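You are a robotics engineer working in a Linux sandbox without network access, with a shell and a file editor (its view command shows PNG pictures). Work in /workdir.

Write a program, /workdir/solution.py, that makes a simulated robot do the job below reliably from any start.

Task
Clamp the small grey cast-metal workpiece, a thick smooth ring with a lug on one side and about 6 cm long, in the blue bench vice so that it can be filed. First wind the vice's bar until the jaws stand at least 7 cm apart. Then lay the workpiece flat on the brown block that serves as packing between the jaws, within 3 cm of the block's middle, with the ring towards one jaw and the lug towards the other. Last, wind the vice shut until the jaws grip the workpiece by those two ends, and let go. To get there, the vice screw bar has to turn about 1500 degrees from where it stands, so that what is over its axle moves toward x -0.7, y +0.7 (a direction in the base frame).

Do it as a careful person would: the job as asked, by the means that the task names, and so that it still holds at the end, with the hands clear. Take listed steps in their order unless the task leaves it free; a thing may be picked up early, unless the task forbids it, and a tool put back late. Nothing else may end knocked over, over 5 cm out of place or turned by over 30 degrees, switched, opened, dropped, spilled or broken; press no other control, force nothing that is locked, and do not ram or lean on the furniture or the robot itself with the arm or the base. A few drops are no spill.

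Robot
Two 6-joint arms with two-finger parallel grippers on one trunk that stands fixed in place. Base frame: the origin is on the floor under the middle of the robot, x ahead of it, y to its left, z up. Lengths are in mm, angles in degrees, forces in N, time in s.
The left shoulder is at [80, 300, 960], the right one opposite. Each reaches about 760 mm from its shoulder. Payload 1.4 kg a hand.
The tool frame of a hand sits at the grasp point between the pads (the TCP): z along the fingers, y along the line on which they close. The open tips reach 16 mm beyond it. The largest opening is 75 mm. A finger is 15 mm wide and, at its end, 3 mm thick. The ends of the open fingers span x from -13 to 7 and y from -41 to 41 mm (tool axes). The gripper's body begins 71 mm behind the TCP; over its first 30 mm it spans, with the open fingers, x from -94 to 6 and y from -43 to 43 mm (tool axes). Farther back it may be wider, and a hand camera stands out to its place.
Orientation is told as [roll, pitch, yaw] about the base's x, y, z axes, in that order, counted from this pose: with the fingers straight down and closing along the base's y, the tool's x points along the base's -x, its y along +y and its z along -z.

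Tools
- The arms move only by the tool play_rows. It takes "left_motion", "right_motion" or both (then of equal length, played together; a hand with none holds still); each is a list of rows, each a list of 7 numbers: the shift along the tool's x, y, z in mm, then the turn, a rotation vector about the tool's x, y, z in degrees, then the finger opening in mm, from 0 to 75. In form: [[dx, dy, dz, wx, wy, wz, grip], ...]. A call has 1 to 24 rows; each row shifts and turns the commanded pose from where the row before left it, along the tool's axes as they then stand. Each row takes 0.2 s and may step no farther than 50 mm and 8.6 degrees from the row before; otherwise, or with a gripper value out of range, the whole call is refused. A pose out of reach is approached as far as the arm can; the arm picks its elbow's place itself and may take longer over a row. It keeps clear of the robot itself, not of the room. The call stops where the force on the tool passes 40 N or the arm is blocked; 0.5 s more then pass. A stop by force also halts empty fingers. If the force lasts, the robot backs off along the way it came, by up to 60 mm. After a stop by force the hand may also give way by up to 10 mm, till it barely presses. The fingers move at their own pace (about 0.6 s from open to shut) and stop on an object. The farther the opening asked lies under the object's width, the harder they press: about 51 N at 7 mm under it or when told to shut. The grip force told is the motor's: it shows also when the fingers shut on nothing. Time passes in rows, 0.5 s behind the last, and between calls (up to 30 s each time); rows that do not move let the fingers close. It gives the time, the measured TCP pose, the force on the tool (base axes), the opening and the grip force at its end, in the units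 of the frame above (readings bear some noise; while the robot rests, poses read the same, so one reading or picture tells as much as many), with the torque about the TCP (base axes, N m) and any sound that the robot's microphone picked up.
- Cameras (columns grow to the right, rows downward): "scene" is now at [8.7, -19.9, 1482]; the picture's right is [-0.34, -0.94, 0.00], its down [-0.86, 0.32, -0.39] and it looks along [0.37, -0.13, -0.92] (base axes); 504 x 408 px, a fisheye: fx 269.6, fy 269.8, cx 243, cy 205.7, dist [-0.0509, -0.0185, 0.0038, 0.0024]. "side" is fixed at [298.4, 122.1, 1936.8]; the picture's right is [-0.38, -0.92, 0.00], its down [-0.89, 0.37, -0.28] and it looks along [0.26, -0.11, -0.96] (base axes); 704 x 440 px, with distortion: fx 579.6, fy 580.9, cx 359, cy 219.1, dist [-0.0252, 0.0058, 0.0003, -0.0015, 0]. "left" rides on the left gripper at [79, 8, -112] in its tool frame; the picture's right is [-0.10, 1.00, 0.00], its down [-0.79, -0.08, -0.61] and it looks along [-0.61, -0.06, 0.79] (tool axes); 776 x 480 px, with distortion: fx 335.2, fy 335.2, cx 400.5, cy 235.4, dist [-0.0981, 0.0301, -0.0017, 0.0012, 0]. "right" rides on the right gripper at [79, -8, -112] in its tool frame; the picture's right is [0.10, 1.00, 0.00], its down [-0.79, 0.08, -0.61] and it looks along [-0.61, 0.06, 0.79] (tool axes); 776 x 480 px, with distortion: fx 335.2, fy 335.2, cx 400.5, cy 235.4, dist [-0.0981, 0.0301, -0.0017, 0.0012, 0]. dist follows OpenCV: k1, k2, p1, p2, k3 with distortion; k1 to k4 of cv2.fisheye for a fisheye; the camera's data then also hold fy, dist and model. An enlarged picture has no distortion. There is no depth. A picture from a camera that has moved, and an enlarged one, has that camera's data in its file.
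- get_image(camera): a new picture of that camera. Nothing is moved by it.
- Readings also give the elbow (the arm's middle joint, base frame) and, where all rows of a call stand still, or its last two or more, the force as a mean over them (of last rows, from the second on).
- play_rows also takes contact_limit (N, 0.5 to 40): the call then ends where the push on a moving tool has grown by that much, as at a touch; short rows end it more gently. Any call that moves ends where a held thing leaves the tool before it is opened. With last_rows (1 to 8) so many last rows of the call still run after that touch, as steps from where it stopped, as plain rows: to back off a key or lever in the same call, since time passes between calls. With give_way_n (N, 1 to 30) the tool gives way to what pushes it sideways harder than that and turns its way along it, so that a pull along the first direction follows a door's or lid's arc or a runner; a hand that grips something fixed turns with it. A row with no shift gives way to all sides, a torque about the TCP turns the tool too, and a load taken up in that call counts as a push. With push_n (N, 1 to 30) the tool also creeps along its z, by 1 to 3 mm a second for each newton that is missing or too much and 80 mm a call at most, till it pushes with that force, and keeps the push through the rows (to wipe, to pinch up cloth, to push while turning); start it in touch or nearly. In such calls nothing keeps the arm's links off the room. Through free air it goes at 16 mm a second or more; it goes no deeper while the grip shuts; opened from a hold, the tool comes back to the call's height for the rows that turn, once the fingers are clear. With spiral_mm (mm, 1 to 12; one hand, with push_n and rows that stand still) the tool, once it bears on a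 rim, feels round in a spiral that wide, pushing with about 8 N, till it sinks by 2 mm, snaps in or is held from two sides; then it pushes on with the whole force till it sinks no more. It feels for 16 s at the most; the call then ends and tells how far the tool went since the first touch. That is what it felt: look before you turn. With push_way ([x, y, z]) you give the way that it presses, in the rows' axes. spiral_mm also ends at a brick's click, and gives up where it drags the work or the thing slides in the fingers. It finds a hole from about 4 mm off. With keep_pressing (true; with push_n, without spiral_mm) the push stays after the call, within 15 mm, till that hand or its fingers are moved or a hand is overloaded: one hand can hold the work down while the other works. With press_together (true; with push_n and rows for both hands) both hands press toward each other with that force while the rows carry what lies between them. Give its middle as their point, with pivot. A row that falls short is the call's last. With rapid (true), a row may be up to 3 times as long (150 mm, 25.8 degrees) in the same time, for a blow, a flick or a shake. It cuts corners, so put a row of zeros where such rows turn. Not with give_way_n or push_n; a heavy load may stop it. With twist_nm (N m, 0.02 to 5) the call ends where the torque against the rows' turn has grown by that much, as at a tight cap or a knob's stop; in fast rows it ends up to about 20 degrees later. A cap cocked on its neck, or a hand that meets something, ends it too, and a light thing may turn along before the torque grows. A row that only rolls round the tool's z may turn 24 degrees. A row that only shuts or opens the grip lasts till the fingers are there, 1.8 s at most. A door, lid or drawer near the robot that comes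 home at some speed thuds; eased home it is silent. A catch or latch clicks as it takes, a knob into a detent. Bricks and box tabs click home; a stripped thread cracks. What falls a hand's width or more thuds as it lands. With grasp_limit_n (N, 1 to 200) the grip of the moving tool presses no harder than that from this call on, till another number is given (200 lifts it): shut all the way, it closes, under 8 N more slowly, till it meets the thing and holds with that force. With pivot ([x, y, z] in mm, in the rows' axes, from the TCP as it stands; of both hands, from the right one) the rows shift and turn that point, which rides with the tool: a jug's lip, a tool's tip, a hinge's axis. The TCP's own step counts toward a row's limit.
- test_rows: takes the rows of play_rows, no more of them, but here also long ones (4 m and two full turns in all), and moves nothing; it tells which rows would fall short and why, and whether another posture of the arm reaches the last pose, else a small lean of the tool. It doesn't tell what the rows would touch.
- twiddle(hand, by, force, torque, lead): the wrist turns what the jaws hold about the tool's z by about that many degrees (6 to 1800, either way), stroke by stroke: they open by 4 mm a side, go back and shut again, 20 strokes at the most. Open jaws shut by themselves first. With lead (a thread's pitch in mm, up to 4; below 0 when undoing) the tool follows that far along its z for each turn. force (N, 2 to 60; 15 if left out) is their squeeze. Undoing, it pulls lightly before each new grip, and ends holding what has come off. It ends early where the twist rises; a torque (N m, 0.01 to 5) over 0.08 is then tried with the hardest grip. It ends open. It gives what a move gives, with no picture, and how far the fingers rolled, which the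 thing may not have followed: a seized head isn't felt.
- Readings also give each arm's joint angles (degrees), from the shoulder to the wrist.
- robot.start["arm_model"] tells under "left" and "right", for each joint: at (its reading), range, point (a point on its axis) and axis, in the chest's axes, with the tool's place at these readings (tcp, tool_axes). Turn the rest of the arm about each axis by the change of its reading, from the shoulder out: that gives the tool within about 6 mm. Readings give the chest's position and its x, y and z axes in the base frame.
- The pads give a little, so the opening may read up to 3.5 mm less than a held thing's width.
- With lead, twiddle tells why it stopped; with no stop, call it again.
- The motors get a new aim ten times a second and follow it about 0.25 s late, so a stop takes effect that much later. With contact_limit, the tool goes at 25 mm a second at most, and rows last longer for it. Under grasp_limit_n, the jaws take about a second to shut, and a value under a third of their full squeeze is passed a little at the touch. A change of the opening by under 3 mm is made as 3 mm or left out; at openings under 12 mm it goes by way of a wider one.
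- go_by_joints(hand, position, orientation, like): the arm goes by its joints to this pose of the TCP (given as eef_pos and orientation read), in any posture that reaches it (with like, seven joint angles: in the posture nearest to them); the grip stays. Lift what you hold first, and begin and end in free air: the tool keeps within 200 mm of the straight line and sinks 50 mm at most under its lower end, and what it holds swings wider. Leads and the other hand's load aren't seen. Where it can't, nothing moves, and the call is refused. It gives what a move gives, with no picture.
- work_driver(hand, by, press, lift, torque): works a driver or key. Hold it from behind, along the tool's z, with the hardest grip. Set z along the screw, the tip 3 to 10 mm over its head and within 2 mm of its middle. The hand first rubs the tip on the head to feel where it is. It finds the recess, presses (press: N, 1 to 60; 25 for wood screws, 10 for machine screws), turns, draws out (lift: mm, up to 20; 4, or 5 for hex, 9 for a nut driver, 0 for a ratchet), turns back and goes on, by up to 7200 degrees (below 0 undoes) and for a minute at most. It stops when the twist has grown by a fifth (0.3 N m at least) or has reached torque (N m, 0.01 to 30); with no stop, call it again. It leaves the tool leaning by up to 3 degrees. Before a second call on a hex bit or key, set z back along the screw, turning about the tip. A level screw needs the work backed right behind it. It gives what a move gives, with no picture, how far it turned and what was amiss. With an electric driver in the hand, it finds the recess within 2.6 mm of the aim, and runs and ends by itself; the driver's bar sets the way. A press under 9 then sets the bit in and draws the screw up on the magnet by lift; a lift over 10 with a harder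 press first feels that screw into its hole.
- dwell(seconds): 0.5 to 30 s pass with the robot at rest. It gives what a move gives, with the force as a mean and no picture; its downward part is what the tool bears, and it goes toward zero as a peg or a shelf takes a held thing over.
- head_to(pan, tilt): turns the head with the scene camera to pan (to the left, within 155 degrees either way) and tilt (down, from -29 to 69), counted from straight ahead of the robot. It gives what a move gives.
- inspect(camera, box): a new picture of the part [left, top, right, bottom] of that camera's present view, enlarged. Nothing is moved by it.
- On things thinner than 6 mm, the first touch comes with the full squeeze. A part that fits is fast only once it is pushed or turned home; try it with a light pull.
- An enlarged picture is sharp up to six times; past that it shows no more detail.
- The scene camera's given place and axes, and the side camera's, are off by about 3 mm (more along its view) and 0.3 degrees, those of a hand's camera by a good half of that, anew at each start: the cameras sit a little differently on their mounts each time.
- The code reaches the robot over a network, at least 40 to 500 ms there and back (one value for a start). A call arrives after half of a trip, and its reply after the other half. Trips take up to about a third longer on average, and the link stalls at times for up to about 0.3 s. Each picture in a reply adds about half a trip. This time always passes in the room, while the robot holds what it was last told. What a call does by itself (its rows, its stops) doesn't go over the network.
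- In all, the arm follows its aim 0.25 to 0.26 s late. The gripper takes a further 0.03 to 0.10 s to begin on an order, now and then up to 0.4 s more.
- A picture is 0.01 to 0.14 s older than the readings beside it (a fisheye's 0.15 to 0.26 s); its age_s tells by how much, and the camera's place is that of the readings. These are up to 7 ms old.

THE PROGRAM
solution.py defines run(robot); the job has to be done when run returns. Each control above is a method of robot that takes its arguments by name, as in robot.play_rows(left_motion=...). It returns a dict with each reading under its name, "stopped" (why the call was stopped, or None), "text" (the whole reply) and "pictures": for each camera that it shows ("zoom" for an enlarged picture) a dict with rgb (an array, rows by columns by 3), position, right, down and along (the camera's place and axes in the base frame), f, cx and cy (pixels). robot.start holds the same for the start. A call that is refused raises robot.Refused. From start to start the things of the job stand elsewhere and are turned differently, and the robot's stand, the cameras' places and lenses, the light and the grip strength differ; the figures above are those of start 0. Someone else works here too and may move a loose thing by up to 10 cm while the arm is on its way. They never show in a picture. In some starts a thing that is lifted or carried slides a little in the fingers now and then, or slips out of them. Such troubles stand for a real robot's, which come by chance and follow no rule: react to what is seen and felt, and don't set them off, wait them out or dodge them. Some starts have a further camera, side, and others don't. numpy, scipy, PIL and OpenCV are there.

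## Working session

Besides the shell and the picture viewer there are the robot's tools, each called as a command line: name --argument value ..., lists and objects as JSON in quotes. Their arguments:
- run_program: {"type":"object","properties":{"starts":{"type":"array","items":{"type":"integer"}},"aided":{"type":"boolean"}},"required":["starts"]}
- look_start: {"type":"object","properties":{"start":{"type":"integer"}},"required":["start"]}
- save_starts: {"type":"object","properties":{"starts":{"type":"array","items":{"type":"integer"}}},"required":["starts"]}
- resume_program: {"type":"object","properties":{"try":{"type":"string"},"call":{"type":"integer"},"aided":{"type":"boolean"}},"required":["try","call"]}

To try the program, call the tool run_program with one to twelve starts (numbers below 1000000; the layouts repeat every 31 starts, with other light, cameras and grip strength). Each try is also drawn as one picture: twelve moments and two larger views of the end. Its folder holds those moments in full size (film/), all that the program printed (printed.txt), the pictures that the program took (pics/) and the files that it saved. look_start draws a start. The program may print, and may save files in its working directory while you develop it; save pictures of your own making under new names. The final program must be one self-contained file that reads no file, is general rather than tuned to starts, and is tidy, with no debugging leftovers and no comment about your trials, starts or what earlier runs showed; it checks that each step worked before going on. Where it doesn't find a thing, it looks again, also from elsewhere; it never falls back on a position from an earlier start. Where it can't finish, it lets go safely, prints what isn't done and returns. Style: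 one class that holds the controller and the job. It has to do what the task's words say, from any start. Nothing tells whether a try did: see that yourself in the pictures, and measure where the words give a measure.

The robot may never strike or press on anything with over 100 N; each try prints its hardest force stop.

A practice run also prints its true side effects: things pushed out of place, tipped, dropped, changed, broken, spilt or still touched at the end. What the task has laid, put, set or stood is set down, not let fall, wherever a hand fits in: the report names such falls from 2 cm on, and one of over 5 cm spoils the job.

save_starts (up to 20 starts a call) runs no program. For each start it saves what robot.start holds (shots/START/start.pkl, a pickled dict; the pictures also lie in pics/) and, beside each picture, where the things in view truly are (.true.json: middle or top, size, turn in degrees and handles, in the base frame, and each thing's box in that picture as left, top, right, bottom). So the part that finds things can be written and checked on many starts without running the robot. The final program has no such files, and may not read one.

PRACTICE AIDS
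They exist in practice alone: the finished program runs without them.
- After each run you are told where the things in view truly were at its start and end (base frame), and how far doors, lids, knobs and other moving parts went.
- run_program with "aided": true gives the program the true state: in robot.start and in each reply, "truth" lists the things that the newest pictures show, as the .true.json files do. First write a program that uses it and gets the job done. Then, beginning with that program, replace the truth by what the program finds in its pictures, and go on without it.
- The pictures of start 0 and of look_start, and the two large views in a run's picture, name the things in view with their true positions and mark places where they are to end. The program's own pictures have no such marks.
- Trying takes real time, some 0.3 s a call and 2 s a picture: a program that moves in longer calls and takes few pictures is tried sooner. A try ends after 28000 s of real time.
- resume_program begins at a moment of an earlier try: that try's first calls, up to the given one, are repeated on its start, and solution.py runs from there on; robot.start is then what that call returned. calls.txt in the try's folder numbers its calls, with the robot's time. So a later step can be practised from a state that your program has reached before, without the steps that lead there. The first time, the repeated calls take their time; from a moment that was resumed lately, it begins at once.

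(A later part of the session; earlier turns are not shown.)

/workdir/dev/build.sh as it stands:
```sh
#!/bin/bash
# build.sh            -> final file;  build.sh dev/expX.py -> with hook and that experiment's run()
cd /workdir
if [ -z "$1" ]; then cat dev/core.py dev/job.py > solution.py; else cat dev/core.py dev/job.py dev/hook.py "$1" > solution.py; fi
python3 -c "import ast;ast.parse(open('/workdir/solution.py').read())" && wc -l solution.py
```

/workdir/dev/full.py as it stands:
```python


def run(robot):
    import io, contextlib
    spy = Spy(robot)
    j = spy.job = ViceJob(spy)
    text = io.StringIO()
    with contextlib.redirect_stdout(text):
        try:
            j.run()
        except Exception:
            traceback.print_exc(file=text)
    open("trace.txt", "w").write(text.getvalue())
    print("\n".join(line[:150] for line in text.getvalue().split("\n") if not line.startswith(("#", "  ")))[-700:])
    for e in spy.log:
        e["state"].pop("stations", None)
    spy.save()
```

run_program --starts '[522704,898261,280103,382783,669374,935085,255258,727184,497153,805155,347081,90326]'

```text
start 522704: the program ran to its end; ended at 186 s after 117 calls; force stops 0; side effects: none; picture: runs/050_start522704/film.png
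truly, at the start (base frame, mm): vice screw bar middle [421.0, 251.0, 914.0], turned to 3000.0 degrees (shut 0.0, open 200.0); cast alloy bracket middle [477.0, 557.0, 877.0], turned 104.0 degrees; sanding block middle [489.0, 320.0, 945.0], turned -45.0 degrees; front wheel axle middle [298.0, 593.0, 878.0], turned 45.0 degrees; axle nut middle [363.0, 528.0, 878.0], turned 45.0 degrees; greasy drive sprocket middle [339.0, 636.0, 873.0], turned -45.0 degrees; kitchen scale tare button middle [480.0, 713.0, 887.0], slid to -0.0 (shut 0.0, open 2.0); vice jaw middle [473.0, 304.0, 938.0], slid to 50.0 (shut 0.0, open 80.0); left steel cupboard door middle [298.0, -705.0, 920.0], turned to 0.0 degrees (shut 0.0, open 105.0); kitchen scale middle [502.0, 813.0, 877.0], turned -45.0 degrees
truly, at the end (base frame, mm): vice screw bar middle [414.0, 245.0, 914.0], turned to 3532.3 degrees (shut 0.0, open 200.0); cast alloy bracket middle [486.0, 318.0, 969.0], turned 45.0 degrees; sanding block middle [483.0, 313.0, 945.0], turned -45.0 degrees; front wheel axle middle [298.0, 593.0, 878.0], turned 45.0 degrees; axle nut middle [363.0, 528.0, 878.0], turned 45.0 degrees; greasy drive sprocket middle [339.0, 636.0, 873.0], turned -45.0 degrees; vice jaw middle [467.0, 297.0, 938.0], slid to 58.9 (shut 0.0, open 80.0); kitchen scale tare button middle [480.0, 713.0, 887.0], slid to -0.0 (shut 0.0, open 2.0)
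truly, parts that move: vice screw bar turns from 0 (shut) to 200 (open) degrees: 3000 at the start, 3000 to 4499.9 on the way, 3532.3 at the end; kitchen scale tare button slides from 0 (shut) to 2 (open) mm: -0 at the start, -0 to -0 on the way, -0 at the end; vice jaw slides from 0 (shut) to 80 (open) mm: 50 at the start, 50 to 75 on the way, 58.9 at the end; left steel cupboard door turns from 0 (shut) to 105 (open) degrees: 0 at the start, 0 to 0 on the way, 0 at the end; bench grinder switch turns from -7 (shut) to 7 (open) degrees: -7 at the start, -7 to -7 on the way, -7 at the end; bench grinder wheels turns from 0 (shut) to 180 (open) degrees: 0 at the start, 0 to 0 on the way, 0 at the end
The workpiece is clamped in the vice.

start 898261: the program ran to its end; ended at 266 s after 161 calls; force stops 0; side effects: none; picture: runs/050_start898261/film.png
truly, at the start (base frame, mm): vice screw bar middle [525.0, -70.0, 914.0], turned to 3000.0 degrees (shut 0.0, open 200.0); cast alloy bracket middle [818.0, 130.0, 877.0], turned 62.0 degrees; sanding block middle [622.0, -70.0, 945.0], turned -90.0 degrees; front wheel axle middle [680.0, 259.0, 878.0], turned 0.0 degrees; axle nut middle [680.0, 167.0, 878.0], turned 0.0 degrees; vice jaw middle [600.0, -70.0, 938.0], slid to 50.0 (shut 0.0, open 80.0); greasy drive sprocket middle [740.0, 260.0, 873.0], turned -90.0 degrees
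truly, at the end (base frame, mm): vice screw bar middle [516.0, -70.0, 914.0], turned to 3532.9 degrees (shut 0.0, open 200.0); cast alloy bracket middle [619.0, -58.0, 969.0], turned 0.0 degrees; sanding block middle [613.0, -70.0, 945.0], turned -90.0 degrees
truly, parts that move: vice screw bar turns from 0 (shut) to 200 (open) degrees: 3000 at the start, 3000 to 4483.3 on the way, 3532.9 at the end; vice jaw slides from 0 (shut) to 80 (open) mm: 50 at the start, 50 to 74.7 on the way, 58.9 at the end; kitchen scale tare button slides from 0 (shut) to 2 (open) mm: -0 at the start, -0 to -0 on the way, -0 at the end; bench grinder switch turns from -7 (shut) to 7 (open) degrees: -7 at the start, -7 to -7 on the way, -7 at the end; bench grinder wheels turns from 0 (shut) to 180 (open) degrees: 0 at the start, 0 to 0 on the way, 0 at the end
The workpiece is clamped in the vice.

start 280103: the program ran to its end; ended at 191 s after 127 calls; force stops 0; side effects: none; picture: runs/050_start280103/film.png
truly, at the start (base frame, mm): vice screw bar middle [525.0, -70.0, 914.0], turned to 3000.0 degrees (shut 0.0, open 200.0); cast alloy bracket middle [751.0, 131.0, 877.0], turned -178.0 degrees; sanding block middle [622.0, -70.0, 945.0], turned -90.0 degrees; front wheel axle middle [680.0, 259.0, 878.0], turned 0.0 degrees; vice jaw middle [600.0, -70.0, 938.0], slid to 50.0 (shut 0.0, open 80.0); axle nut middle [680.0, 167.0, 878.0], turned 0.0 degrees; greasy drive sprocket middle [740.0, 260.0, 873.0], turned -90.0 degrees
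truly, at the end (base frame, mm): vice screw bar middle [516.0, -70.0, 914.0], turned to 3533.3 degrees (shut 0.0, open 200.0); cast alloy bracket middle [618.0, -57.0, 969.0], turned -180.0 degrees; sanding block middle [613.0, -70.0, 945.0], turned -90.0 degrees
truly, parts that move: vice screw bar turns from 0 (shut) to 200 (open) degrees: 3000 at the start, 3000 to 4484.6 on the way, 3533.3 at the end; vice jaw slides from 0 (shut) to 80 (open) mm: 50 at the start, 50 to 74.7 on the way, 58.9 at the end; kitchen scale tare button slides from 0 (shut) to 2 (open) mm: -0 at the start, -0 to -0 on the way, -0 at the end; bench grinder switch turns from -7 (shut) to 7 (open) degrees: -7 at the start, -7 to -7 on the way, -7 at the end
The workpiece is clamped in the vice.

start 382783: the program ran to its end; ended at 233 s after 138 calls; force stops 0; side effects: none; picture: runs/050_start382783/film.png
truly, at the start (base frame, mm): vice screw bar middle [475.0, -120.0, 914.0], turned to 3000.0 degrees (shut 0.0, open 200.0); cast alloy bracket middle [720.0, 126.0, 877.0], turned 160.0 degrees; sanding block middle [572.0, -120.0, 945.0], turned -90.0 degrees; vice jaw middle [550.0, -120.0, 938.0], slid to 50.0 (shut 0.0, open 80.0); front wheel axle middle [630.0, 209.0, 878.0], turned 0.0 degrees; axle nut middle [630.0, 117.0, 878.0], turned 0.0 degrees; greasy drive sprocket middle [690.0, 210.0, 873.0], turned -90.0 degrees
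truly, at the end (base frame, mm): vice screw bar middle [466.0, -120.0, 914.0], turned to 3533.0 degrees (shut 0.0, open 200.0); cast alloy bracket middle [568.0, -120.0, 969.0], turned -180.0 degrees; sanding block middle [563.0, -120.0, 945.0], turned -90.0 degrees; front wheel axle middle [630.0, 209.0, 878.0], turned 0.0 degrees; vice jaw middle [541.0, -120.0, 938.0], slid to 58.9 (shut 0.0, open 80.0); axle nut middle [630.0, 117.0, 878.0], turned 0.0 degrees
truly, parts that move: vice screw bar turns from 0 (shut) to 200 (open) degrees: 3000 at the start, 3000 to 4483.4 on the way, 3533 at the end; vice jaw slides from 0 (shut) to 80 (open) mm: 50 at the start, 50 to 74.7 on the way, 58.9 at the end; kitchen scale tare button slides from 0 (shut) to 2 (open) mm: -0 at the start, -0 to -0 on the way, -0 at the end; bench grinder switch turns from -7 (shut) to 7 (open) degrees: -7 at the start, -7 to -7 on the way, -7 at the end
The workpiece is clamped in the vice.

start 669374: the program ran to its end; ended at 175 s after 118 calls; force stops 0; side effects: none; picture: runs/050_start669374/film.png
truly, at the start (base frame, mm): vice screw bar middle [425.0, -120.0, 914.0], turned to 3000.0 degrees (shut 0.0, open 200.0); cast alloy bracket middle [626.0, 15.0, 877.0], turned -39.0 degrees; sanding block middle [522.0, -120.0, 945.0], turned -90.0 degrees; front wheel axle middle [580.0, 209.0, 878.0], turned 0.0 degrees; vice jaw middle [500.0, -120.0, 938.0], slid to 50.0 (shut 0.0, open 80.0); axle nut middle [580.0, 117.0, 878.0], turned 0.0 degrees; greasy drive sprocket middle [640.0, 210.0, 873.0], turned -90.0 degrees; kitchen scale tare button middle [794.0, 165.0, 887.0], slid to -0.0 (shut 0.0, open 2.0); red sorting tray middle [770.0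, -520.0, 978.0], turned -90.0 degrees
truly, at the end (base frame, mm): vice screw bar middle [416.0, -120.0, 914.0], turned to 3532.5 degrees (shut 0.0, open 200.0); cast alloy bracket middle [519.0, -111.0, 969.0], turned 0.0 degrees; sanding block middle [513.0, -120.0, 945.0], turned -90.0 degrees; front wheel axle middle [580.0, 209.0, 878.0], turned 0.0 degrees; axle nut middle [580.0, 117.0, 878.0], turned 0.0 degrees; greasy drive sprocket middle [640.0, 210.0, 873.0], turned -90.0 degrees
truly, parts that move: vice screw bar turns from 0 (shut) to 200 (open) degrees: 3000 at the start, 3000 to 4484.5 on the way, 3532.5 at the end; vice jaw slides from 0 (shut) to 80 (open) mm: 50 at the start, 50 to 74.7 on the way, 58.9 at the end; kitchen scale tare button slides from 0 (shut) to 2 (open) mm: -0 at the start, -0 to -0 on the way, -0 at the end; bench grinder switch turns from -7 (shut) to 7 (open) degrees: -7 at the start, -7 to -7 on the way, -7 at the end
The workpiece is clamped in the vice.

start 935085: the program ran to its end; ended at 178 s after 119 calls; force stops 0; side effects: none; picture: runs/050_start935085/film.png
truly, at the start (base frame, mm): vice screw bar middle [425.0, -70.0, 914.0], turned to 3000.0 degrees (shut 0.0, open 200.0); cast alloy bracket middle [577.0, 62.0, 877.0], turned 106.0 degrees; sanding block middle [522.0, -70.0, 945.0], turned -90.0 degrees; front wheel axle middle [580.0, 259.0, 878.0], turned 0.0 degrees; axle nut middle [580.0, 167.0, 878.0], turned 0.0 degrees; greasy drive sprocket middle [640.0, 260.0, 873.0], turned -90.0 degrees; vice jaw middle [500.0, -70.0, 938.0], slid to 50.0 (shut 0.0, open 80.0); kitchen scale tare button middle [794.0, 215.0, 887.0], slid to -0.0 (shut 0.0, open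 2.0); red sorting tray middle [770.0, -470.0, 978.0], turned -90.0 degrees
truly, at the end (base frame, mm): vice screw bar middle [416.0, -70.0, 914.0], turned to 3532.9 degrees (shut 0.0, open 200.0); cast alloy bracket middle [518.0, -57.0, 969.0], turned -180.0 degrees; sanding block middle [513.0, -70.0, 945.0], turned -90.0 degrees; front wheel axle middle [580.0, 259.0, 878.0], turned 0.0 degrees; axle nut middle [580.0, 167.0, 878.0], turned 0.0 degrees; greasy drive sprocket middle [640.0, 260.0, 873.0], turned -90.0 degrees; vice jaw middle [491.0, -70.0, 938.0], slid to 58.9 (shut 0.0, open 80.0)
truly, parts that move: vice screw bar turns from 0 (shut) to 200 (open) degrees: 3000 at the start, 3000 to 4490.9 on the way, 3532.9 at the end; vice jaw slides from 0 (shut) to 80 (open) mm: 50 at the start, 50 to 74.8 on the way, 58.9 at the end; kitchen scale tare button slides from 0 (shut) to 2 (open) mm: -0 at the start, -0 to -0 on the way, -0 at the end; bench grinder switch turns from -7 (shut) to 7 (open) degrees: -7 at the start, -7 to -7 on the way, -7 at the end
The workpiece is clamped in the vice.

start 255258: the program ran to its end; ended at 142 s after 113 calls; force stops 0; side effects: none; picture: runs/050_start255258/film.png
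truly, at the start (base frame, mm): vice screw bar middle [475.0, -70.0, 914.0], turned to 3000.0 degrees (shut 0.0, open 200.0); cast alloy bracket middle [806.0, 86.0, 877.0], turned 48.0 degrees; sanding block middle [572.0, -70.0, 945.0], turned -90.0 degrees; front wheel axle middle [630.0, 259.0, 878.0], turned 0.0 degrees; axle nut middle [630.0, 167.0, 878.0], turned 0.0 degrees; vice jaw middle [550.0, -70.0, 938.0], slid to 50.0 (shut 0.0, open 80.0); greasy drive sprocket middle [690.0, 260.0, 873.0], turned -90.0 degrees
truly, at the end (base frame, mm): vice screw bar middle [450.0, -70.0, 914.0], turned to 4484.7 degrees (shut 0.0, open 200.0); cast alloy bracket middle [806.0, 86.0, 877.0], turned 48.0 degrees; sanding block middle [547.0, -70.0, 945.0], turned -90.0 degrees; front wheel axle middle [630.0, 259.0, 878.0], turned 0.0 degrees; vice jaw middle [525.0, -70.0, 938.0], slid to 74.7 (shut 0.0, open 80.0); axle nut middle [630.0, 167.0, 878.0], turned 0.0 degrees
truly, parts that move: vice screw bar turns from 0 (shut) to 200 (open) degrees: 3000 at the start, 3000 to 4484.7 on the way, 4484.7 at the end; vice jaw slides from 0 (shut) to 80 (open) mm: 50 at the start, 50 to 74.7 on the way, 74.7 at the end; kitchen scale tare button slides from 0 (shut) to 2 (open) mm: -0 at the start, -0 to -0 on the way, -0 at the end
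Trouble while laying the workpiece on the block: the workpiece or its place on the block is out of reach
Trouble while laying the workpiece on the block: the workpiece or its place on the block is out of reach
Trouble while laying the workpiece on the block: the workpiece or its place on the block is out of reach
Trouble while laying the workpiece on the block: the workpiece or its place on the block is out of reach
Trouble while laying the workpiece on the block: the workpiece or its place on the block is out of reach
Trouble while laying the workpiece on the block: the workpiece or its place on the block is out of reach
Not done: laying the workpiece on the block, and what comes after it.

start 727184: the program ran to its end; ended at 250 s after 168 calls; force stops 0; side effects: none; picture: runs/050_start727184/film.png
truly, at the start (base frame, mm): vice screw bar middle [633.0, -103.0, 914.0], turned to 3000.0 degrees (shut 0.0, open 200.0); cast alloy bracket middle [755.0, 211.0, 877.0], turned -7.0 degrees; sanding block middle [701.0, -34.0, 945.0], turned -45.0 degrees; front wheel axle middle [510.0, 240.0, 878.0], turned 45.0 degrees; greasy drive sprocket middle [552.0, 283.0, 873.0], turned -45.0 degrees; axle nut middle [575.0, 175.0, 878.0], turned 45.0 degrees; kitchen scale tare button middle [692.0, 360.0, 887.0], slid to -0.0 (shut 0.0, open 2.0); kitchen scale middle [714.0, 460.0, 877.0], turned -45.0 degrees; round engine cover middle [536.0, 627.0, 877.0], turned -25.0 degrees; vice jaw middle [686.0, -50.0, 938.0], slid to 50.0 (shut 0.0, open 80.0)
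truly, at the end (base frame, mm): vice screw bar middle [626.0, -109.0, 914.0], turned to 3533.9 degrees (shut 0.0, open 200.0); cast alloy bracket middle [697.0, -35.0, 969.0], turned 45.0 degrees; sanding block middle [695.0, -41.0, 945.0], turned -45.0 degrees; front wheel axle middle [510.0, 240.0, 878.0], turned 45.0 degrees; greasy drive sprocket middle [552.0, 283.0, 873.0], turned -45.0 degrees; axle nut middle [575.0, 175.0, 878.0], turned 45.0 degrees
truly, parts that move: vice screw bar turns from 0 (shut) to 200 (open) degrees: 3000 at the start, 3000 to 4485.5 on the way, 3533.9 at the end; kitchen scale tare button slides from 0 (shut) to 2 (open) mm: -0 at the start, -0 to -0 on the way, -0 at the end; vice jaw slides from 0 (shut) to 80 (open) mm: 50 at the start, 50 to 74.8 on the way, 58.9 at the end; bench grinder switch turns from -7 (shut) to 7 (open) degrees: -7 at the start, -7 to -7 on the way, -7 at the end; bench grinder wheels turns from 0 (shut) to 180 (open) degrees: 0 at the start, 0 to 0 on the way, 0 at the end
The workpiece is clamped in the vice.

start 497153: the program ran to its end; ended at 227 s after 141 calls; force stops 0; side effects: none; picture: runs/050_start497153/film.png
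truly, at the start (base frame, mm): vice screw bar middle [475.0, -120.0, 914.0], turned to 3000.0 degrees (shut 0.0, open 200.0); cast alloy bracket middle [632.0, 50.0, 877.0], turned 88.0 degrees; sanding block middle [572.0, -120.0, 945.0], turned -90.0 degrees; vice jaw middle [550.0, -120.0, 938.0], slid to 50.0 (shut 0.0, open 80.0); front wheel axle middle [630.0, 209.0, 878.0], turned 0.0 degrees; axle nut middle [630.0, 117.0, 878.0], turned 0.0 degrees; greasy drive sprocket middle [690.0, 210.0, 873.0], turned -90.0 degrees
truly, at the end (base frame, mm): vice screw bar middle [466.0, -120.0, 914.0], turned to 3533.6 degrees (shut 0.0, open 200.0); cast alloy bracket middle [568.0, -121.0, 969.0], turned -180.0 degrees; sanding block middle [563.0, -120.0, 945.0], turned -90.0 degrees; front wheel axle middle [630.0, 209.0, 878.0], turned 0.0 degrees; vice jaw middle [541.0, -120.0, 938.0], slid to 58.9 (shut 0.0, open 80.0)
truly, parts that move: vice screw bar turns from 0 (shut) to 200 (open) degrees: 3000 at the start, 3000 to 4485.1 on the way, 3533.6 at the end; vice jaw slides from 0 (shut) to 80 (open) mm: 50 at the start, 50 to 74.8 on the way, 58.9 at the end; kitchen scale tare button slides from 0 (shut) to 2 (open) mm: -0 at the start, -0 to -0 on the way, -0 at the end; bench grinder switch turns from -7 (shut) to 7 (open) degrees: -7 at the start, -7 to -7 on the way, -7 at the end
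The workpiece is clamped in the vice.

start 805155: the program ran to its end; ended at 225 s after 145 calls; force stops 0; side effects: none; picture: runs/050_start805155/film.png
truly, at the start (base frame, mm): vice screw bar middle [475.0, -20.0, 914.0], turned to 3000.0 degrees (shut 0.0, open 200.0); cast alloy bracket middle [705.0, 87.0, 877.0], turned -155.0 degrees; sanding block middle [572.0, -20.0, 945.0], turned -90.0 degrees; front wheel axle middle [630.0, 309.0, 878.0], turned 0.0 degrees; axle nut middle [630.0, 217.0, 878.0], turned 0.0 degrees; greasy drive sprocket middle [690.0, 310.0, 873.0], turned -90.0 degrees; vice jaw middle [550.0, -20.0, 938.0], slid to 50.0 (shut 0.0, open 80.0); red sorting tray middle [820.0, -420.0, 978.0], turned -90.0 degrees; kitchen scale tare button middle [844.0, 265.0, 887.0], slid to -0.0 (shut 0.0, open 2.0)
truly, at the end (base frame, mm): vice screw bar middle [466.0, -20.0, 914.0], turned to 3532.9 degrees (shut 0.0, open 200.0); cast alloy bracket middle [568.0, -23.0, 969.0], turned -180.0 degrees; sanding block middle [563.0, -20.0, 945.0], turned -90.0 degrees; front wheel axle middle [630.0, 309.0, 878.0], turned 0.0 degrees; vice jaw middle [541.0, -20.0, 938.0], slid to 58.9 (shut 0.0, open 80.0); axle nut middle [630.0, 217.0, 878.0], turned 0.0 degrees
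truly, parts that move: vice screw bar turns from 0 (shut) to 200 (open) degrees: 3000 at the start, 3000 to 4483.1 on the way, 3532.9 at the end; vice jaw slides from 0 (shut) to 80 (open) mm: 50 at the start, 50 to 74.7 on the way, 58.9 at the end; kitchen scale tare button slides from 0 (shut) to 2 (open) mm: -0 at the start, -0 to -0 on the way, -0 at the end; bench grinder switch turns from -7 (shut) to 7 (open) degrees: -7 at the start, -7 to -7 on the way, -7 at the end; bench grinder wheels turns from 0 (shut) to 180 (open) degrees: 0 at the start, 0 to 0 on the way, 0 at the end
The workpiece is clamped in the vice.

start 347081: the program ran to its end; ended at 299 s after 195 calls; force stops 0; side effects: none; picture: runs/050_start347081/film.png
truly, at the start (base frame, mm): vice screw bar middle [525.0, -70.0, 914.0], turned to 3000.0 degrees (shut 0.0, open 200.0); cast alloy bracket middle [818.0, 130.0, 877.0], turned 62.0 degrees; sanding block middle [622.0, -70.0, 945.0], turned -90.0 degrees; front wheel axle middle [680.0, 259.0, 878.0], turned 0.0 degrees; axle nut middle [680.0, 167.0, 878.0], turned 0.0 degrees; vice jaw middle [600.0, -70.0, 938.0], slid to 50.0 (shut 0.0, open 80.0); greasy drive sprocket middle [740.0, 260.0, 873.0], turned -90.0 degrees
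truly, at the end (base frame, mm): vice screw bar middle [516.0, -70.0, 914.0], turned to 3532.7 degrees (shut 0.0, open 200.0); cast alloy bracket middle [619.0, -58.0, 969.0], turned 0.0 degrees; sanding block middle [613.0, -70.0, 945.0], turned -90.0 degrees
truly, parts that move: vice screw bar turns from 0 (shut) to 200 (open) degrees: 3000 at the start, 3000 to 4482.5 on the way, 3532.7 at the end; vice jaw slides from 0 (shut) to 80 (open) mm: 50 at the start, 50 to 74.7 on the way, 58.9 at the end; kitchen scale tare button slides from 0 (shut) to 2 (open) mm: -0 at the start, -0 to -0 on the way, -0 at the end; bench grinder switch turns from -7 (shut) to 7 (open) degrees: -7 at the start, -7 to -7 on the way, -7 at the end; bench grinder wheels turns from 0 (shut) to 180 (open) degrees: 0 at the start, 0 to 0 on the way, 0 at the end
The workpiece is clamped in the vice.

start 90326: the program ran to its end; ended at 260 s after 160 calls; force stops 0; side effects: none; picture: runs/050_start90326/film.png
truly, at the start (base frame, mm): vice screw bar middle [475.0, -20.0, 914.0], turned to 3000.0 degrees (shut 0.0, open 200.0); cast alloy bracket middle [705.0, 87.0, 877.0], turned -155.0 degrees; sanding block middle [572.0, -20.0, 945.0], turned -90.0 degrees; front wheel axle middle [630.0, 309.0, 878.0], turned 0.0 degrees; axle nut middle [630.0, 217.0, 878.0], turned 0.0 degrees; greasy drive sprocket middle [690.0, 310.0, 873.0], turned -90.0 degrees; vice jaw middle [550.0, -20.0, 938.0], slid to 50.0 (shut 0.0, open 80.0); red sorting tray middle [820.0, -420.0, 978.0], turned -90.0 degrees; kitchen scale tare button middle [844.0, 265.0, 887.0], slid to -0.0 (shut 0.0, open 2.0)
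truly, at the end (base frame, mm): vice screw bar middle [466.0, -20.0, 914.0], turned to 3533.2 degrees (shut 0.0, open 200.0); cast alloy bracket middle [568.0, -20.0, 969.0], turned -180.0 degrees; sanding block middle [563.0, -21.0, 945.0], turned -90.0 degrees; front wheel axle middle [630.0, 309.0, 878.0], turned 0.0 degrees; vice jaw middle [541.0, -20.0, 938.0], slid to 58.9 (shut 0.0, open 80.0); axle nut middle [630.0, 217.0, 878.0], turned 0.0 degrees
truly, parts that move: vice screw bar turns from 0 (shut) to 200 (open) degrees: 3000 at the start, 3000 to 4484.4 on the way, 3533.2 at the end; vice jaw slides from 0 (shut) to 80 (open) mm: 50 at the start, 50 to 74.7 on the way, 58.9 at the end; kitchen scale tare button slides from 0 (shut) to 2 (open) mm: -0 at the start, -0 to -0 on the way, -0 at the end; bench grinder switch turns from -7 (shut) to 7 (open) degrees: -7 at the start, -7 to -7 on the way, -7 at the end; bench grinder wheels turns from 0 (shut) to 180 (open) degrees: 0 at the start, 0 to 0 on the way, 0 at the end
The workpiece is clamped in the vice.
```

View /workdir/runs/050_start255258/film.png

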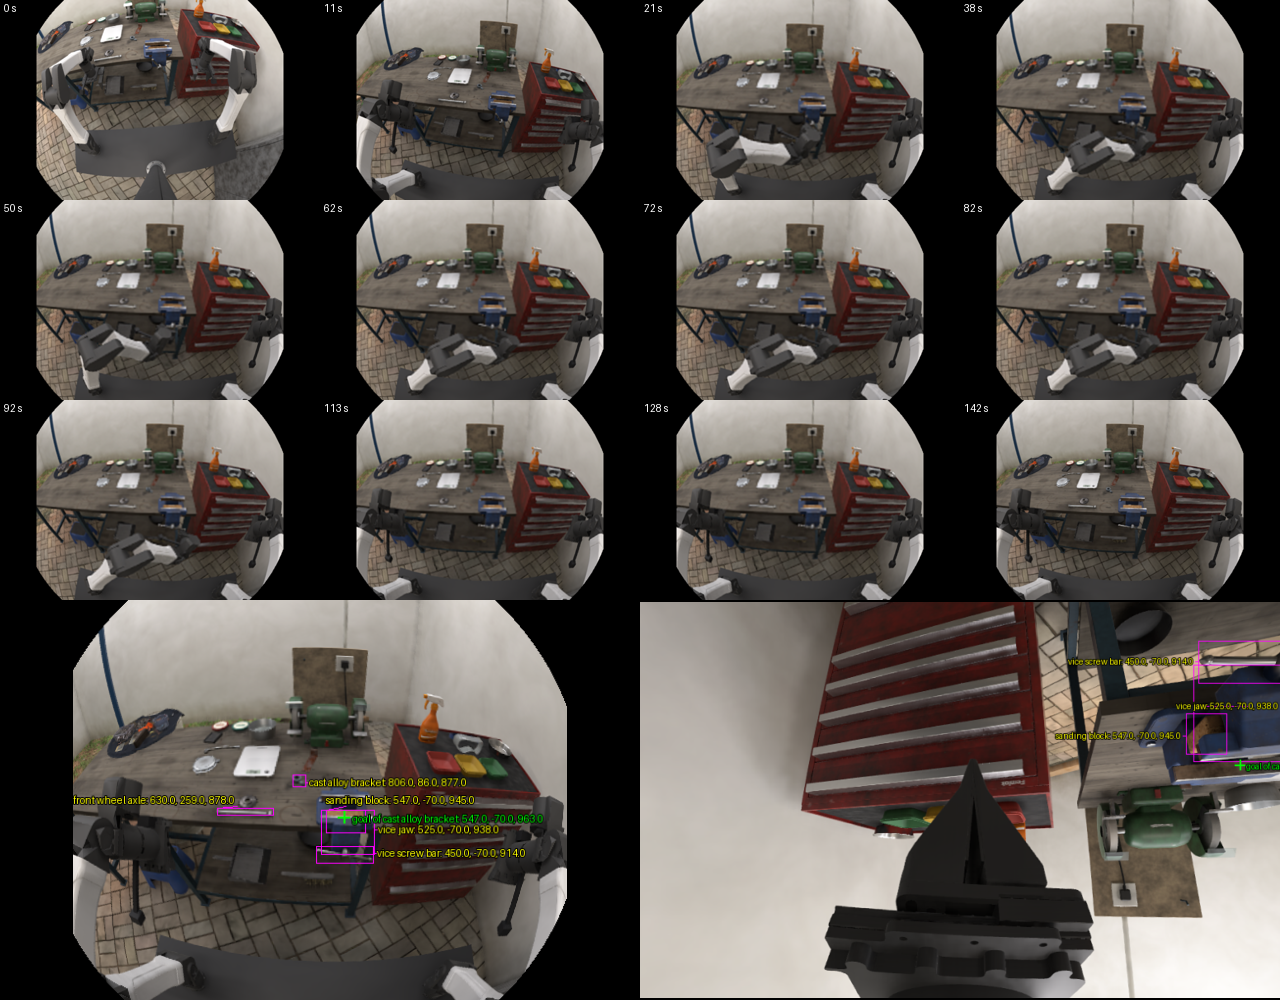

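```bash
cd /workdir && ls runs/050_start255258/pics | tail -30 && tail -40 runs/050_start255258/calls.txt | cut -c1-160; for d in runs/0[2-4]*; do s=${d#*start}; if [ $((s%31)) = 4 ]; then echo $d $(wc -l < $d/calls.txt) $(grep -c Trouble $d/printed.txt) $(ls $d | tr '\n' ' '); fi; done; cat dev/off.py
```

```text
117_zoom.json
117_zoom.png
118_zoom.json
118_zoom.png
119_zoom.json
119_zoom.png
121_zoom.json
121_zoom.png
122_zoom.json
122_zoom.png
123_zoom.json
123_zoom.png
124_zoom.json
124_zoom.png
126_zoom.json
126_zoom.png
127_zoom.json
127_zoom.png
128_zoom.json
128_zoom.png
129_zoom.json
129_zoom.png
130_zoom.json
130_zoom.png
132_zoom.json
132_zoom.png
133_zoom.json
133_zoom.png
134_zoom.json
134_zoom.png
74 90.3 s play_rows
75 91.2 s play_rows
76 92.0 s play_rows
77 92.8 s play_rows
78 93.7 s play_rows
79 94.5 s play_rows
80 95.4 s play_rows
81 96.2 s play_rows
82 97.1 s play_rows
83 97.9 s play_rows
84 98.8 s play_rows
85 99.6 s play_rows
86 100.5 s play_rows
87 101.3 s play_rows
88 102.2 s play_rows
89 103.0 s play_rows
90 103.8 s play_rows
91 104.7 s play_rows
92 105.7 s play_rows
93 106.8 s play_rows
94 108.2 s play_rows
95 112.8 s play_rows
96 112.9 s inspect
97 113.4 s inspect
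98 115.2 s inspect
99 117.4 s inspect
100 117.9 s inspect
101 120.4 s inspect
102 122.8 s inspect
103 123.4 s inspect
104 126.3 s inspect
105 128.5 s inspect
106 129.0 s inspect
107 131.7 s inspect
108 134.0 s inspect
109 134.5 s inspect
110 137.0 s inspect
111 139.3 s inspect
112 139.8 s inspect
113 142.3 s inspect
runs/022_start97 172 0 calls.txt film film.png log.pkl pics printed.txt solution.py trace.txt
runs/024_start128 144 0 calls.txt film film.png log.pkl pics printed.txt solution.py trace.txt
runs/024_start35 147 0 calls.txt film film.png log.pkl pics printed.txt solution.py trace.txt
runs/024_start66 156 0 calls.txt film film.png log.pkl pics printed.txt solution.py trace.txt
runs/025_start97 125 0 calls.txt film film.png pics printed.txt solution.py
runs/026_start128 223 0 calls.txt film film.png pics printed.txt rows.pkl solution.py
runs/026_start159 173 0 calls.txt film film.png pics printed.txt rows.pkl solution.py
runs/026_start190 168 0 calls.txt film film.png pics printed.txt rows.pkl solution.py
runs/026_start221 175 0 calls.txt film film.png pics printed.txt rows.pkl solution.py
runs/026_start35 198 0 calls.txt film film.png pics printed.txt rows.pkl solution.py
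runs/026_start4 219 0 calls.txt film film.png pics printed.txt rows.pkl solution.py
runs/026_start66 46 0 calls.txt film film.png pics printed.txt rows.pkl solution.py
runs/026_start97 215 0 calls.txt film film.png pics printed.txt rows.pkl solution.py
runs/027_start252 142 0 calls.txt film film.png log.pkl pics printed.txt solution.py trace.txt
runs/033_start407 188 1 calls.txt film film.png log.pkl pics printed.txt solution.py trace.txt
runs/037_start500 135 0 calls.txt film film.png pics printed.txt solution.py
import sys,time;sys.path.insert(0,'/workdir/dev')
exec(open('/workdir/dev/core.py').read()+open('/workdir/dev/job.py').read())
from vis import truth,vice_T,mont,pickle
from types import SimpleNamespace
def wp_T(tr):
    t=[t for t in tr if t['name']=='cast alloy bracket'][0]
    return flat_pose(*t['centre'][:2],t['foot_top_z'][0],t['yaw']+180)@shift((-10,0,0))
def offline(s):
    j=ViceJob(SimpleNamespace(start=pickle.load(open(f'/workdir/shots/{s}/start.pkl','rb'))))
    j.vice=vice_T(truth(s));j.gap=50.;j.bar=30.
    for h in HANDS: j.aim[h]=PARKED.copy();j.reading[h+"_joint angles"]=[0,-30,0,105,70,90,0]
    return j
```

```bash
cd /workdir && dev/build.sh /workdir/dev/full.py && grep -h "plan_move\|drag\|find_workpiece" runs/033_start407/trace.txt runs/027_start252/trace.txt runs/024_start35/trace.txt | cut -c1-200; head -50 runs/050_start255258/calls.txt | awk '{printf "%s:%s:%s ", $1,$2,$4}'
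```

```text
1751 solution.py
#99 t=132 find_workpiece: [ 217. , 163.5, 0. , -133.2, 0. ], true, None
#100 t=132 plan_move: inf, l [217. 163.5 0. ] az-133 t10 l4, l [-48.2 0. 92. ] az0 t10 l4, 0.0
#113 t=163 drag: left, tilt 72 roll 75, [-181. , 26.5, -0. ], [ 36. , 190. , 0. , -133.2, 0. ], true, None
#115 t=167 find_workpiece: [ 43.2, 185.8, -0. , -133. , 0. ], true, None
#116 t=167 plan_move: 28.0, l [ 43.2 185.8 -0. ] az17 t50 l4, l [-28.2 0. 92. ] az-30 t50 l9, 180.0
#137 t=204 find_workpiece: [-25.2, -0.9, 92. , 175.8, 0. ], true, None
#53 t=73 find_workpiece: [ 216.6, 163.3, 0. , -133.3, 0. ], true, None
#54 t=73 plan_move: inf, l [216.6 163.3 0. ] az-133 t10 l4, l [-48. 0. 92.] az0 t10 l4, 0.0
#66 t=99 drag: left, tilt 72 roll 75, [-158.6, 32.7, -0. ], [ 58. , 196. , 0. , -133.3, 0. ], true, None
#68 t=103 find_workpiece: [ 63. , 193.8, 0. , -132.9, 0. ], true, None
#69 t=103 plan_move: 28.0, l [ 63. 193.8 0. ] az17 t50 l4, l [-28. 0. 92.] az-30 t50 l9, 180.0
#86 t=132 find_workpiece: [-26.1, -2.8, 92. , 178.1, 0. ], true, None
#54 t=81 find_workpiece: [ 216.8, 163.4, 0. , -133.1, 0. ], true, [ 213.9, 163.4, 0. , -132. , 18. , 0. ]
#55 t=81 plan_move: inf, l [216.8 163.4 0. ] az-133 t10 l4, l [-48.2 0. 92. ] az0 t10 l4, 0.0
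#68 t=112 drag: left, 1, [-138.8, -7.4, -0. ], [ 78. , 156. , 0. , -133.1, 0. ], true, [ 85.2, 159.2, 0. , -134. , 18. , 0. ]
#70 t=115 find_workpiece: [ 86.7, 158.7, 0. , -134.8, 0. ], true, [ 85.2, 159.2, 0. , -134. , 18. , 0. ]
#71 t=115 plan_move: 34.0, l [ 86.7 158.7 0. ] az15 t55 l4, l [-28.2 0. 92. ] az-30 t50 l9, 180.0
#93 t=152 find_workpiece: [ -28.8, 7. , 92. , -179.1, 0. ], true, [ -29.7, 7.2, 92. , -179. , 18. , 0. ]
1:1.4:play_rows 2:4.1:play_rows 3:4.9:go_by_joints 4:6.3:play_rows 5:9.0:play_rows 6:9.8:go_by_joints 7:11.2:head_to 8:11.3:get_image 9:11.6:inspect 10:13.8:head_to 11:14.0:get_image 12:14.2:inspect 13:16.1:play_rows 14:17.2:play_rows 15:21.1:play_rows 16:21.2:get_image 17:22.9:play_rows 18:23.0:get_image 19:24.4:play_rows 20:25.2:play_rows 21:26.7:play_rows 22:28.1:play_rows 23:29.2:play_rows 24:30.2:play_rows 25:32.0:play_rows 26:34.1:play_rows 27:35.9:play_rows 28:38.0:play_rows 29:39.8:play_rows 30:41.9:play_rows 31:43.7:play_rows 32:45.8:play_rows 33:47.8:play_rows 34:49.9:play_rows 35:51.7:play_rows 36:53.8:play_rows 37:55.8:play_rows 38:58.0:play_rows 39:60.1:play_rows 40:61.5:play_rows 41:62.4:play_rows 42:63.2:play_rows 43:64.1:play_rows 44:64.9:play_rows 45:65.8:play_rows 46:66.6:play_rows 47:67.5:play_rows 48:68.3:play_rows 49:69.2:play_rows 50:70.0:play_rows 
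```

run_program --starts '[255258]' --aided true

```text
start 255258: the program ran to its end; ended at 141 s after 113 calls; force stops 0; side effects: none; picture: runs/051_start255258/film.png
truly, at the start (base frame, mm): vice screw bar middle [475.0, -70.0, 914.0], turned to 3000.0 degrees (shut 0.0, open 200.0); cast alloy bracket middle [806.0, 86.0, 877.0], turned 48.0 degrees; sanding block middle [572.0, -70.0, 945.0], turned -90.0 degrees; front wheel axle middle [630.0, 259.0, 878.0], turned 0.0 degrees; axle nut middle [630.0, 167.0, 878.0], turned 0.0 degrees; vice jaw middle [550.0, -70.0, 938.0], slid to 50.0 (shut 0.0, open 80.0); greasy drive sprocket middle [690.0, 260.0, 873.0], turned -90.0 degrees
truly, at the end (base frame, mm): vice screw bar middle [450.0, -70.0, 914.0], turned to 4485.1 degrees (shut 0.0, open 200.0); cast alloy bracket middle [806.0, 86.0, 877.0], turned 48.0 degrees; sanding block middle [547.0, -70.0, 945.0], turned -90.0 degrees; front wheel axle middle [630.0, 259.0, 878.0], turned 0.0 degrees; vice jaw middle [525.0, -70.0, 938.0], slid to 74.8 (shut 0.0, open 80.0); axle nut middle [630.0, 167.0, 878.0], turned 0.0 degrees
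truly, parts that move: vice screw bar turns from 0 (shut) to 200 (open) degrees: 3000 at the start, 3000 to 4485.1 on the way, 4485.1 at the end; vice jaw slides from 0 (shut) to 80 (open) mm: 50 at the start, 50 to 74.8 on the way, 74.8 at the end; kitchen scale tare button slides from 0 (shut) to 2 (open) mm: -0 at the start, -0 to -0 on the way, -0 at the end
Trouble while laying the workpiece on the block: the workpiece or its place on the block is out of reach
Trouble while laying the workpiece on the block: the workpiece or its place on the block is out of reach
Trouble while laying the workpiece on the block: the workpiece or its place on the block is out of reach
Trouble while laying the workpiece on the block: the workpiece or its place on the block is out of reach
Trouble while laying the workpiece on the block: the workpiece or its place on the block is out of reach
Trouble while laying the workpiece on the block: the workpiece or its place on the block is out of reach
Not done: laying the workpiece on the block, and what comes after it.
```

```bash
cd /workdir && cut -c1-230 runs/051_start255258/trace.txt | sed -n '1,36p;76,96p'
```

```text
#12 t=14 find_vice: [595.8, -73. , 872.7, 0. , 0. , -0.3], 52.3, 30.0
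#12 t=14 plan_crank: left, [ 8.8, -3.2, -3.4], [ 3.4, 9.4, -0. ]
   hand fit: found 0.88 cam miss [ 8.5  3.4 -2.4 -2.3 -1.7  2.9] tcp miss [-9.3 -0.1  3.7] sigma [1.2 2.7 1.3 0.7 0.3 0.3]
#16 t=21 sight_vice: left, [-0.4, -0.6, 0.4, -0.5, 1.6, 3.6, -4.3, 2. , 1.5]
   hand fit: found 0.86 cam miss [-0.2  3.6 -2.3  1.1 -0.5 -0.1] tcp miss [-1.7  0.6 -0.7] sigma [1.7 2.5 1.1 0.5 0.4 0.4]
#18 t=23 sight_vice: left, [-0.5, -0.4, 0.7, -0.5, 0.8, 3.6, -4.8, 0.6, 3.4]
#20 t=25 approach: [ 0.3, -0.1, -2.2, 0.2, 0. , -0.1], push, [-1.6, 0.4, 0.6], true, [ 213.7, 163.4, 0. , -132. , 18. , 0. ]
#22 t=28 push_bar: by 73 ff 0.00 felt -0.01 finger 191 bar 210 gap 52.3 R 60 x -0.2, [3000.2, 50.0], [ 0.7, -0. , -0.7]
#23 t=29 push_bar: by 32 ff 0.00 felt 0.10 finger 211 bar 228 gap 52.6 R 58 x -1.2, [3017.6, 50.3], [ 3.1, -2.7, -1.1]
#24 t=30 push_bar: by 32 ff 0.05 felt 0.13 finger 228 bar 245 gap 52.9 R 58 x -1.0, [3031.6, 50.5], [ 1.8, -2.8, 0.4]
#25 t=32 push_bar: by 100 ff 0.09 felt 0.22 finger 303 bar 320 gap 54.1 R 45 x -9.2, [3104.8, 51.7], [0.2, 2.1, 4.4]
#26 t=34 push_bar: by 100 ff 0.15 felt 0.20 finger 396 bar 413 gap 55.7 R 49 x -7.0, [3201.9, 53.4], [0.9, 5.7, 0.8]
#27 t=36 push_bar: by 100 ff 0.18 felt 0.19 finger 495 bar 512 gap 57.3 R 60 x -0.9, [3302.5, 55.0], [ 2.8, -0.6, -3.9]
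#28 t=38 push_bar: by 100 ff 0.18 felt 0.14 finger 599 bar 616 gap 59.1 R 60 x -1.5, [3399.7, 56.7], [ 4. , -4. , 0.4]
#29 t=40 push_bar: by 100 ff 0.16 felt 0.21 finger 686 bar 703 gap 60.5 R 47 x -4.5, [3491.7, 58.2], [0.3, 2.4, 4.4]
#30 t=42 push_bar: by 100 ff 0.19 felt 0.11 finger 787 bar 804 gap 62.2 R 64 x 1.8, [3586.5, 59.8], [-0. , 3.2, -0.5]
#31 t=44 push_bar: by 100 ff 0.15 felt 0.17 finger 888 bar 905 gap 63.9 R 56 x -1.5, [3698.5, 61.6], [ 4.1, -2.4, -3.3]
#32 t=46 push_bar: by 100 ff 0.16 felt 0.19 finger 972 bar 989 gap 65.3 R 60 x -2.1, [3770.5, 62.8], [ 1.5, -2.9, 2.5]
#33 t=48 push_bar: by 100 ff 0.18 felt 0.19 finger 1069 bar 1086 gap 66.9 R 55 x -2.0, [3873.3, 64.6], [1.2, 2.9, 3.2]
#34 t=50 push_bar: by 100 ff 0.18 felt 0.18 finger 1166 bar 1183 gap 68.5 R 64 x 1.2, [3964.9, 66.1], [ 1.3, 2.1, -2.6]
#35 t=52 push_bar: by 100 ff 0.18 felt 0.12 finger 1269 bar 1286 gap 70.2 R 57 x -1.7, [4077.8, 68.0], [ 3.4, -2.6, -2.4]
#36 t=54 push_bar: by 100 ff 0.15 felt 0.22 finger 1352 bar 1369 gap 71.6 R 54 x -1.6, [4153.0, 69.2], [ 0.1, -0.9, 4.1]
#37 t=56 push_bar: by 100 ff 0.19 felt 0.18 finger 1451 bar 1468 gap 73.3 R 57 x -1.3, [4255.2, 70.9], [1.2, 3.6, 1.8]
#38 t=58 push_bar: by 100 ff 0.19 felt 0.23 finger 1548 bar 1565 gap 74.9 R 63 x 0.2, [4351.9, 72.5], [ 2.3, 0.7, -4. ]
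#39 t=60 push_bar: by 100 ff 0.21 felt 0.13 finger 1654 bar 1671 gap 76.7 R 59 x -2.7, [4459.1, 74.3], [ 4.1, -3.6, -1.4]
#40 t=61 push_bar: by 39 ff 0.17 felt 0.14 finger 1684 bar 1701 gap 77.1 R 60 x -3.1, [4482.3, 74.7], [ 3. , -3.7, 0.8]
#41 t=62 push_bar: by 9 ff 0.15 felt 0.13 finger 1684 bar 1701 gap 77.2 R 60 x -3.0, [4482.5, 74.7], [ 2.9, -3.5, 0.7]
#42 t=63 push_bar: by 9 ff 0.14 felt 0.13 finger 1683 bar 1701 gap 77.2 R 60 x -2.3, [4482.7, 74.7], [ 2.5, -3.4, 0.7]
#43 t=64 push_bar: by 9 ff 0.13 felt 0.11 finger 1684 bar 1701 gap 77.2 R 60 x -2.2, [4482.8, 74.7], [ 2.5, -3.3, 0.5]
#44 t=65 push_bar: by 9 ff 0.12 felt 0.10 finger 1685 bar 1702 gap 77.2 R 60 x -3.0, [4482.9, 74.7], [ 2.8, -3.2, 0.3]
#45 t=66 push_bar: by 8 ff 0.11 felt 0.12 finger 1683 bar 1702 gap 77.2 R 59 x -2.1, [4482.9, 74.7], [ 2.6, -3.4, 0.6]
#46 t=66 push_bar: by 8 ff 0.12 felt 0.12 finger 1684 bar 1702 gap 77.2 R 60 x -2.8, [4483.0, 74.7], [ 3.4, -3.7, 0.5]
#47 t=67 push_bar: by 8 ff 0.12 felt 0.12 finger 1684 bar 1702 gap 77.2 R 60 x -2.9, [4483.0, 74.7], [ 3.1, -3.5, 0.6]
#48 t=68 push_bar: by 8 ff 0.12 felt 0.12 finger 1685 bar 1702 gap 77.2 R 60 x -2.6, [4483.1, 74.7], [ 3.4, -3.7, 0.5]
#49 t=69 push_bar: by 8 ff 0.12 felt 0.12 finger 1685 bar 1702 gap 77.2 R 60 x -2.6, [4483.1, 74.7], [ 3.1, -3.5, 0.5]
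#50 t=70 push_bar: by 8 ff 0.12 felt 0.12 finger 1685 bar 1702 gap 77.2 R 60 x -2.6, [4483.2, 74.7], [ 3.1, -3.5, 0.5]
#90 t=104 push_bar: by 7 ff 0.10 felt 0.10 finger 1686 bar 1703 gap 77.2 R 59 x -2.5, [4485.0, 74.8], [ 3.1, -3.3, 0.3]
#91 t=105 push_bar: by 7 ff 0.10 felt 0.10 finger 1686 bar 1703 gap 77.2 R 59 x -2.5, [4485.0, 74.8], [ 3.1, -3.3, 0.3]
#92 t=106 push_bar: by 0 ff 0.00 felt 0.02 finger 1686 bar 1703 gap 77.2 R 59 x -1.7, [4485.1, 74.8], [ 3.6, -2.7, -0.8]
#93 t=107 push_bar: by -36 ff 0.00 felt 0.02 finger 1656 bar 1703 gap 77.2 R 59 x 1.0, [4485.1, 74.8], [ 1.2, -0.6, -0.4]
#96 t=113 measure_vice: 76.8, 75.0, [4485.1, 74.8]
#97 t=113 find_workpiece: [ 217.1, 163.6, 0. , -133.2, 0. ], true, [ 213.9, 163.4, 0. , -132. , 18. , 0. ]
#98 t=113 plan_move: inf, l [217.1 163.6 0. ] az-133 t10 l4, l [-48.4 0. 92. ] az0 t10 l4, 0.0
Trouble while laying the workpiece on the block: the workpiece or its place on the block is out of reach
#99 t=113 measure_vice: 76.7, 75.0, [4485.1, 74.8]
#100 t=113 find_workpiece: [ 217.3, 163.9, 0. , -133.2, 0. ], true, [ 213.9, 163.4, 0. , -132. , 18. , 0. ]
#101 t=113 plan_move: inf, l [217.3 163.9 0. ] az-133 t10 l4, l [-48.4 0. 92. ] az0 t10 l4, 0.0
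Trouble while laying the workpiece on the block: the workpiece or its place on the block is out of reach
#102 t=113 measure_vice: 76.8, 75.0, [4485.1, 74.8]
#103 t=113 find_workpiece: [ 217.3, 163.8, 0. , -133.3, 0. ], true, [ 213.9, 163.4, 0. , -132. , 18. , 0. ]
#104 t=113 plan_move: inf, l [217.3 163.8 0. ] az-133 t10 l4, l [-48.4 0. 92. ] az0 t10 l4, 0.0
Trouble while laying the workpiece on the block: the workpiece or its place on the block is out of reach
#105 t=113 measure_vice: 76.8, 75.0, [4485.1, 74.8]
#106 t=113 find_workpiece: [ 217.3, 163.8, 0. , -133.2, 0. ], true, [ 213.9, 163.4, 0. , -132. , 18. , 0. ]
#107 t=113 plan_move: inf, l [217.3 163.8 0. ] az-133 t10 l4, l [-48.4 0. 92. ] az0 t10 l4, 0.0
Trouble while laying the workpiece on the block: the workpiece or its place on the block is out of reach
#108 t=113 measure_vice: 76.7, 75.0, [4485.1, 74.8]
```

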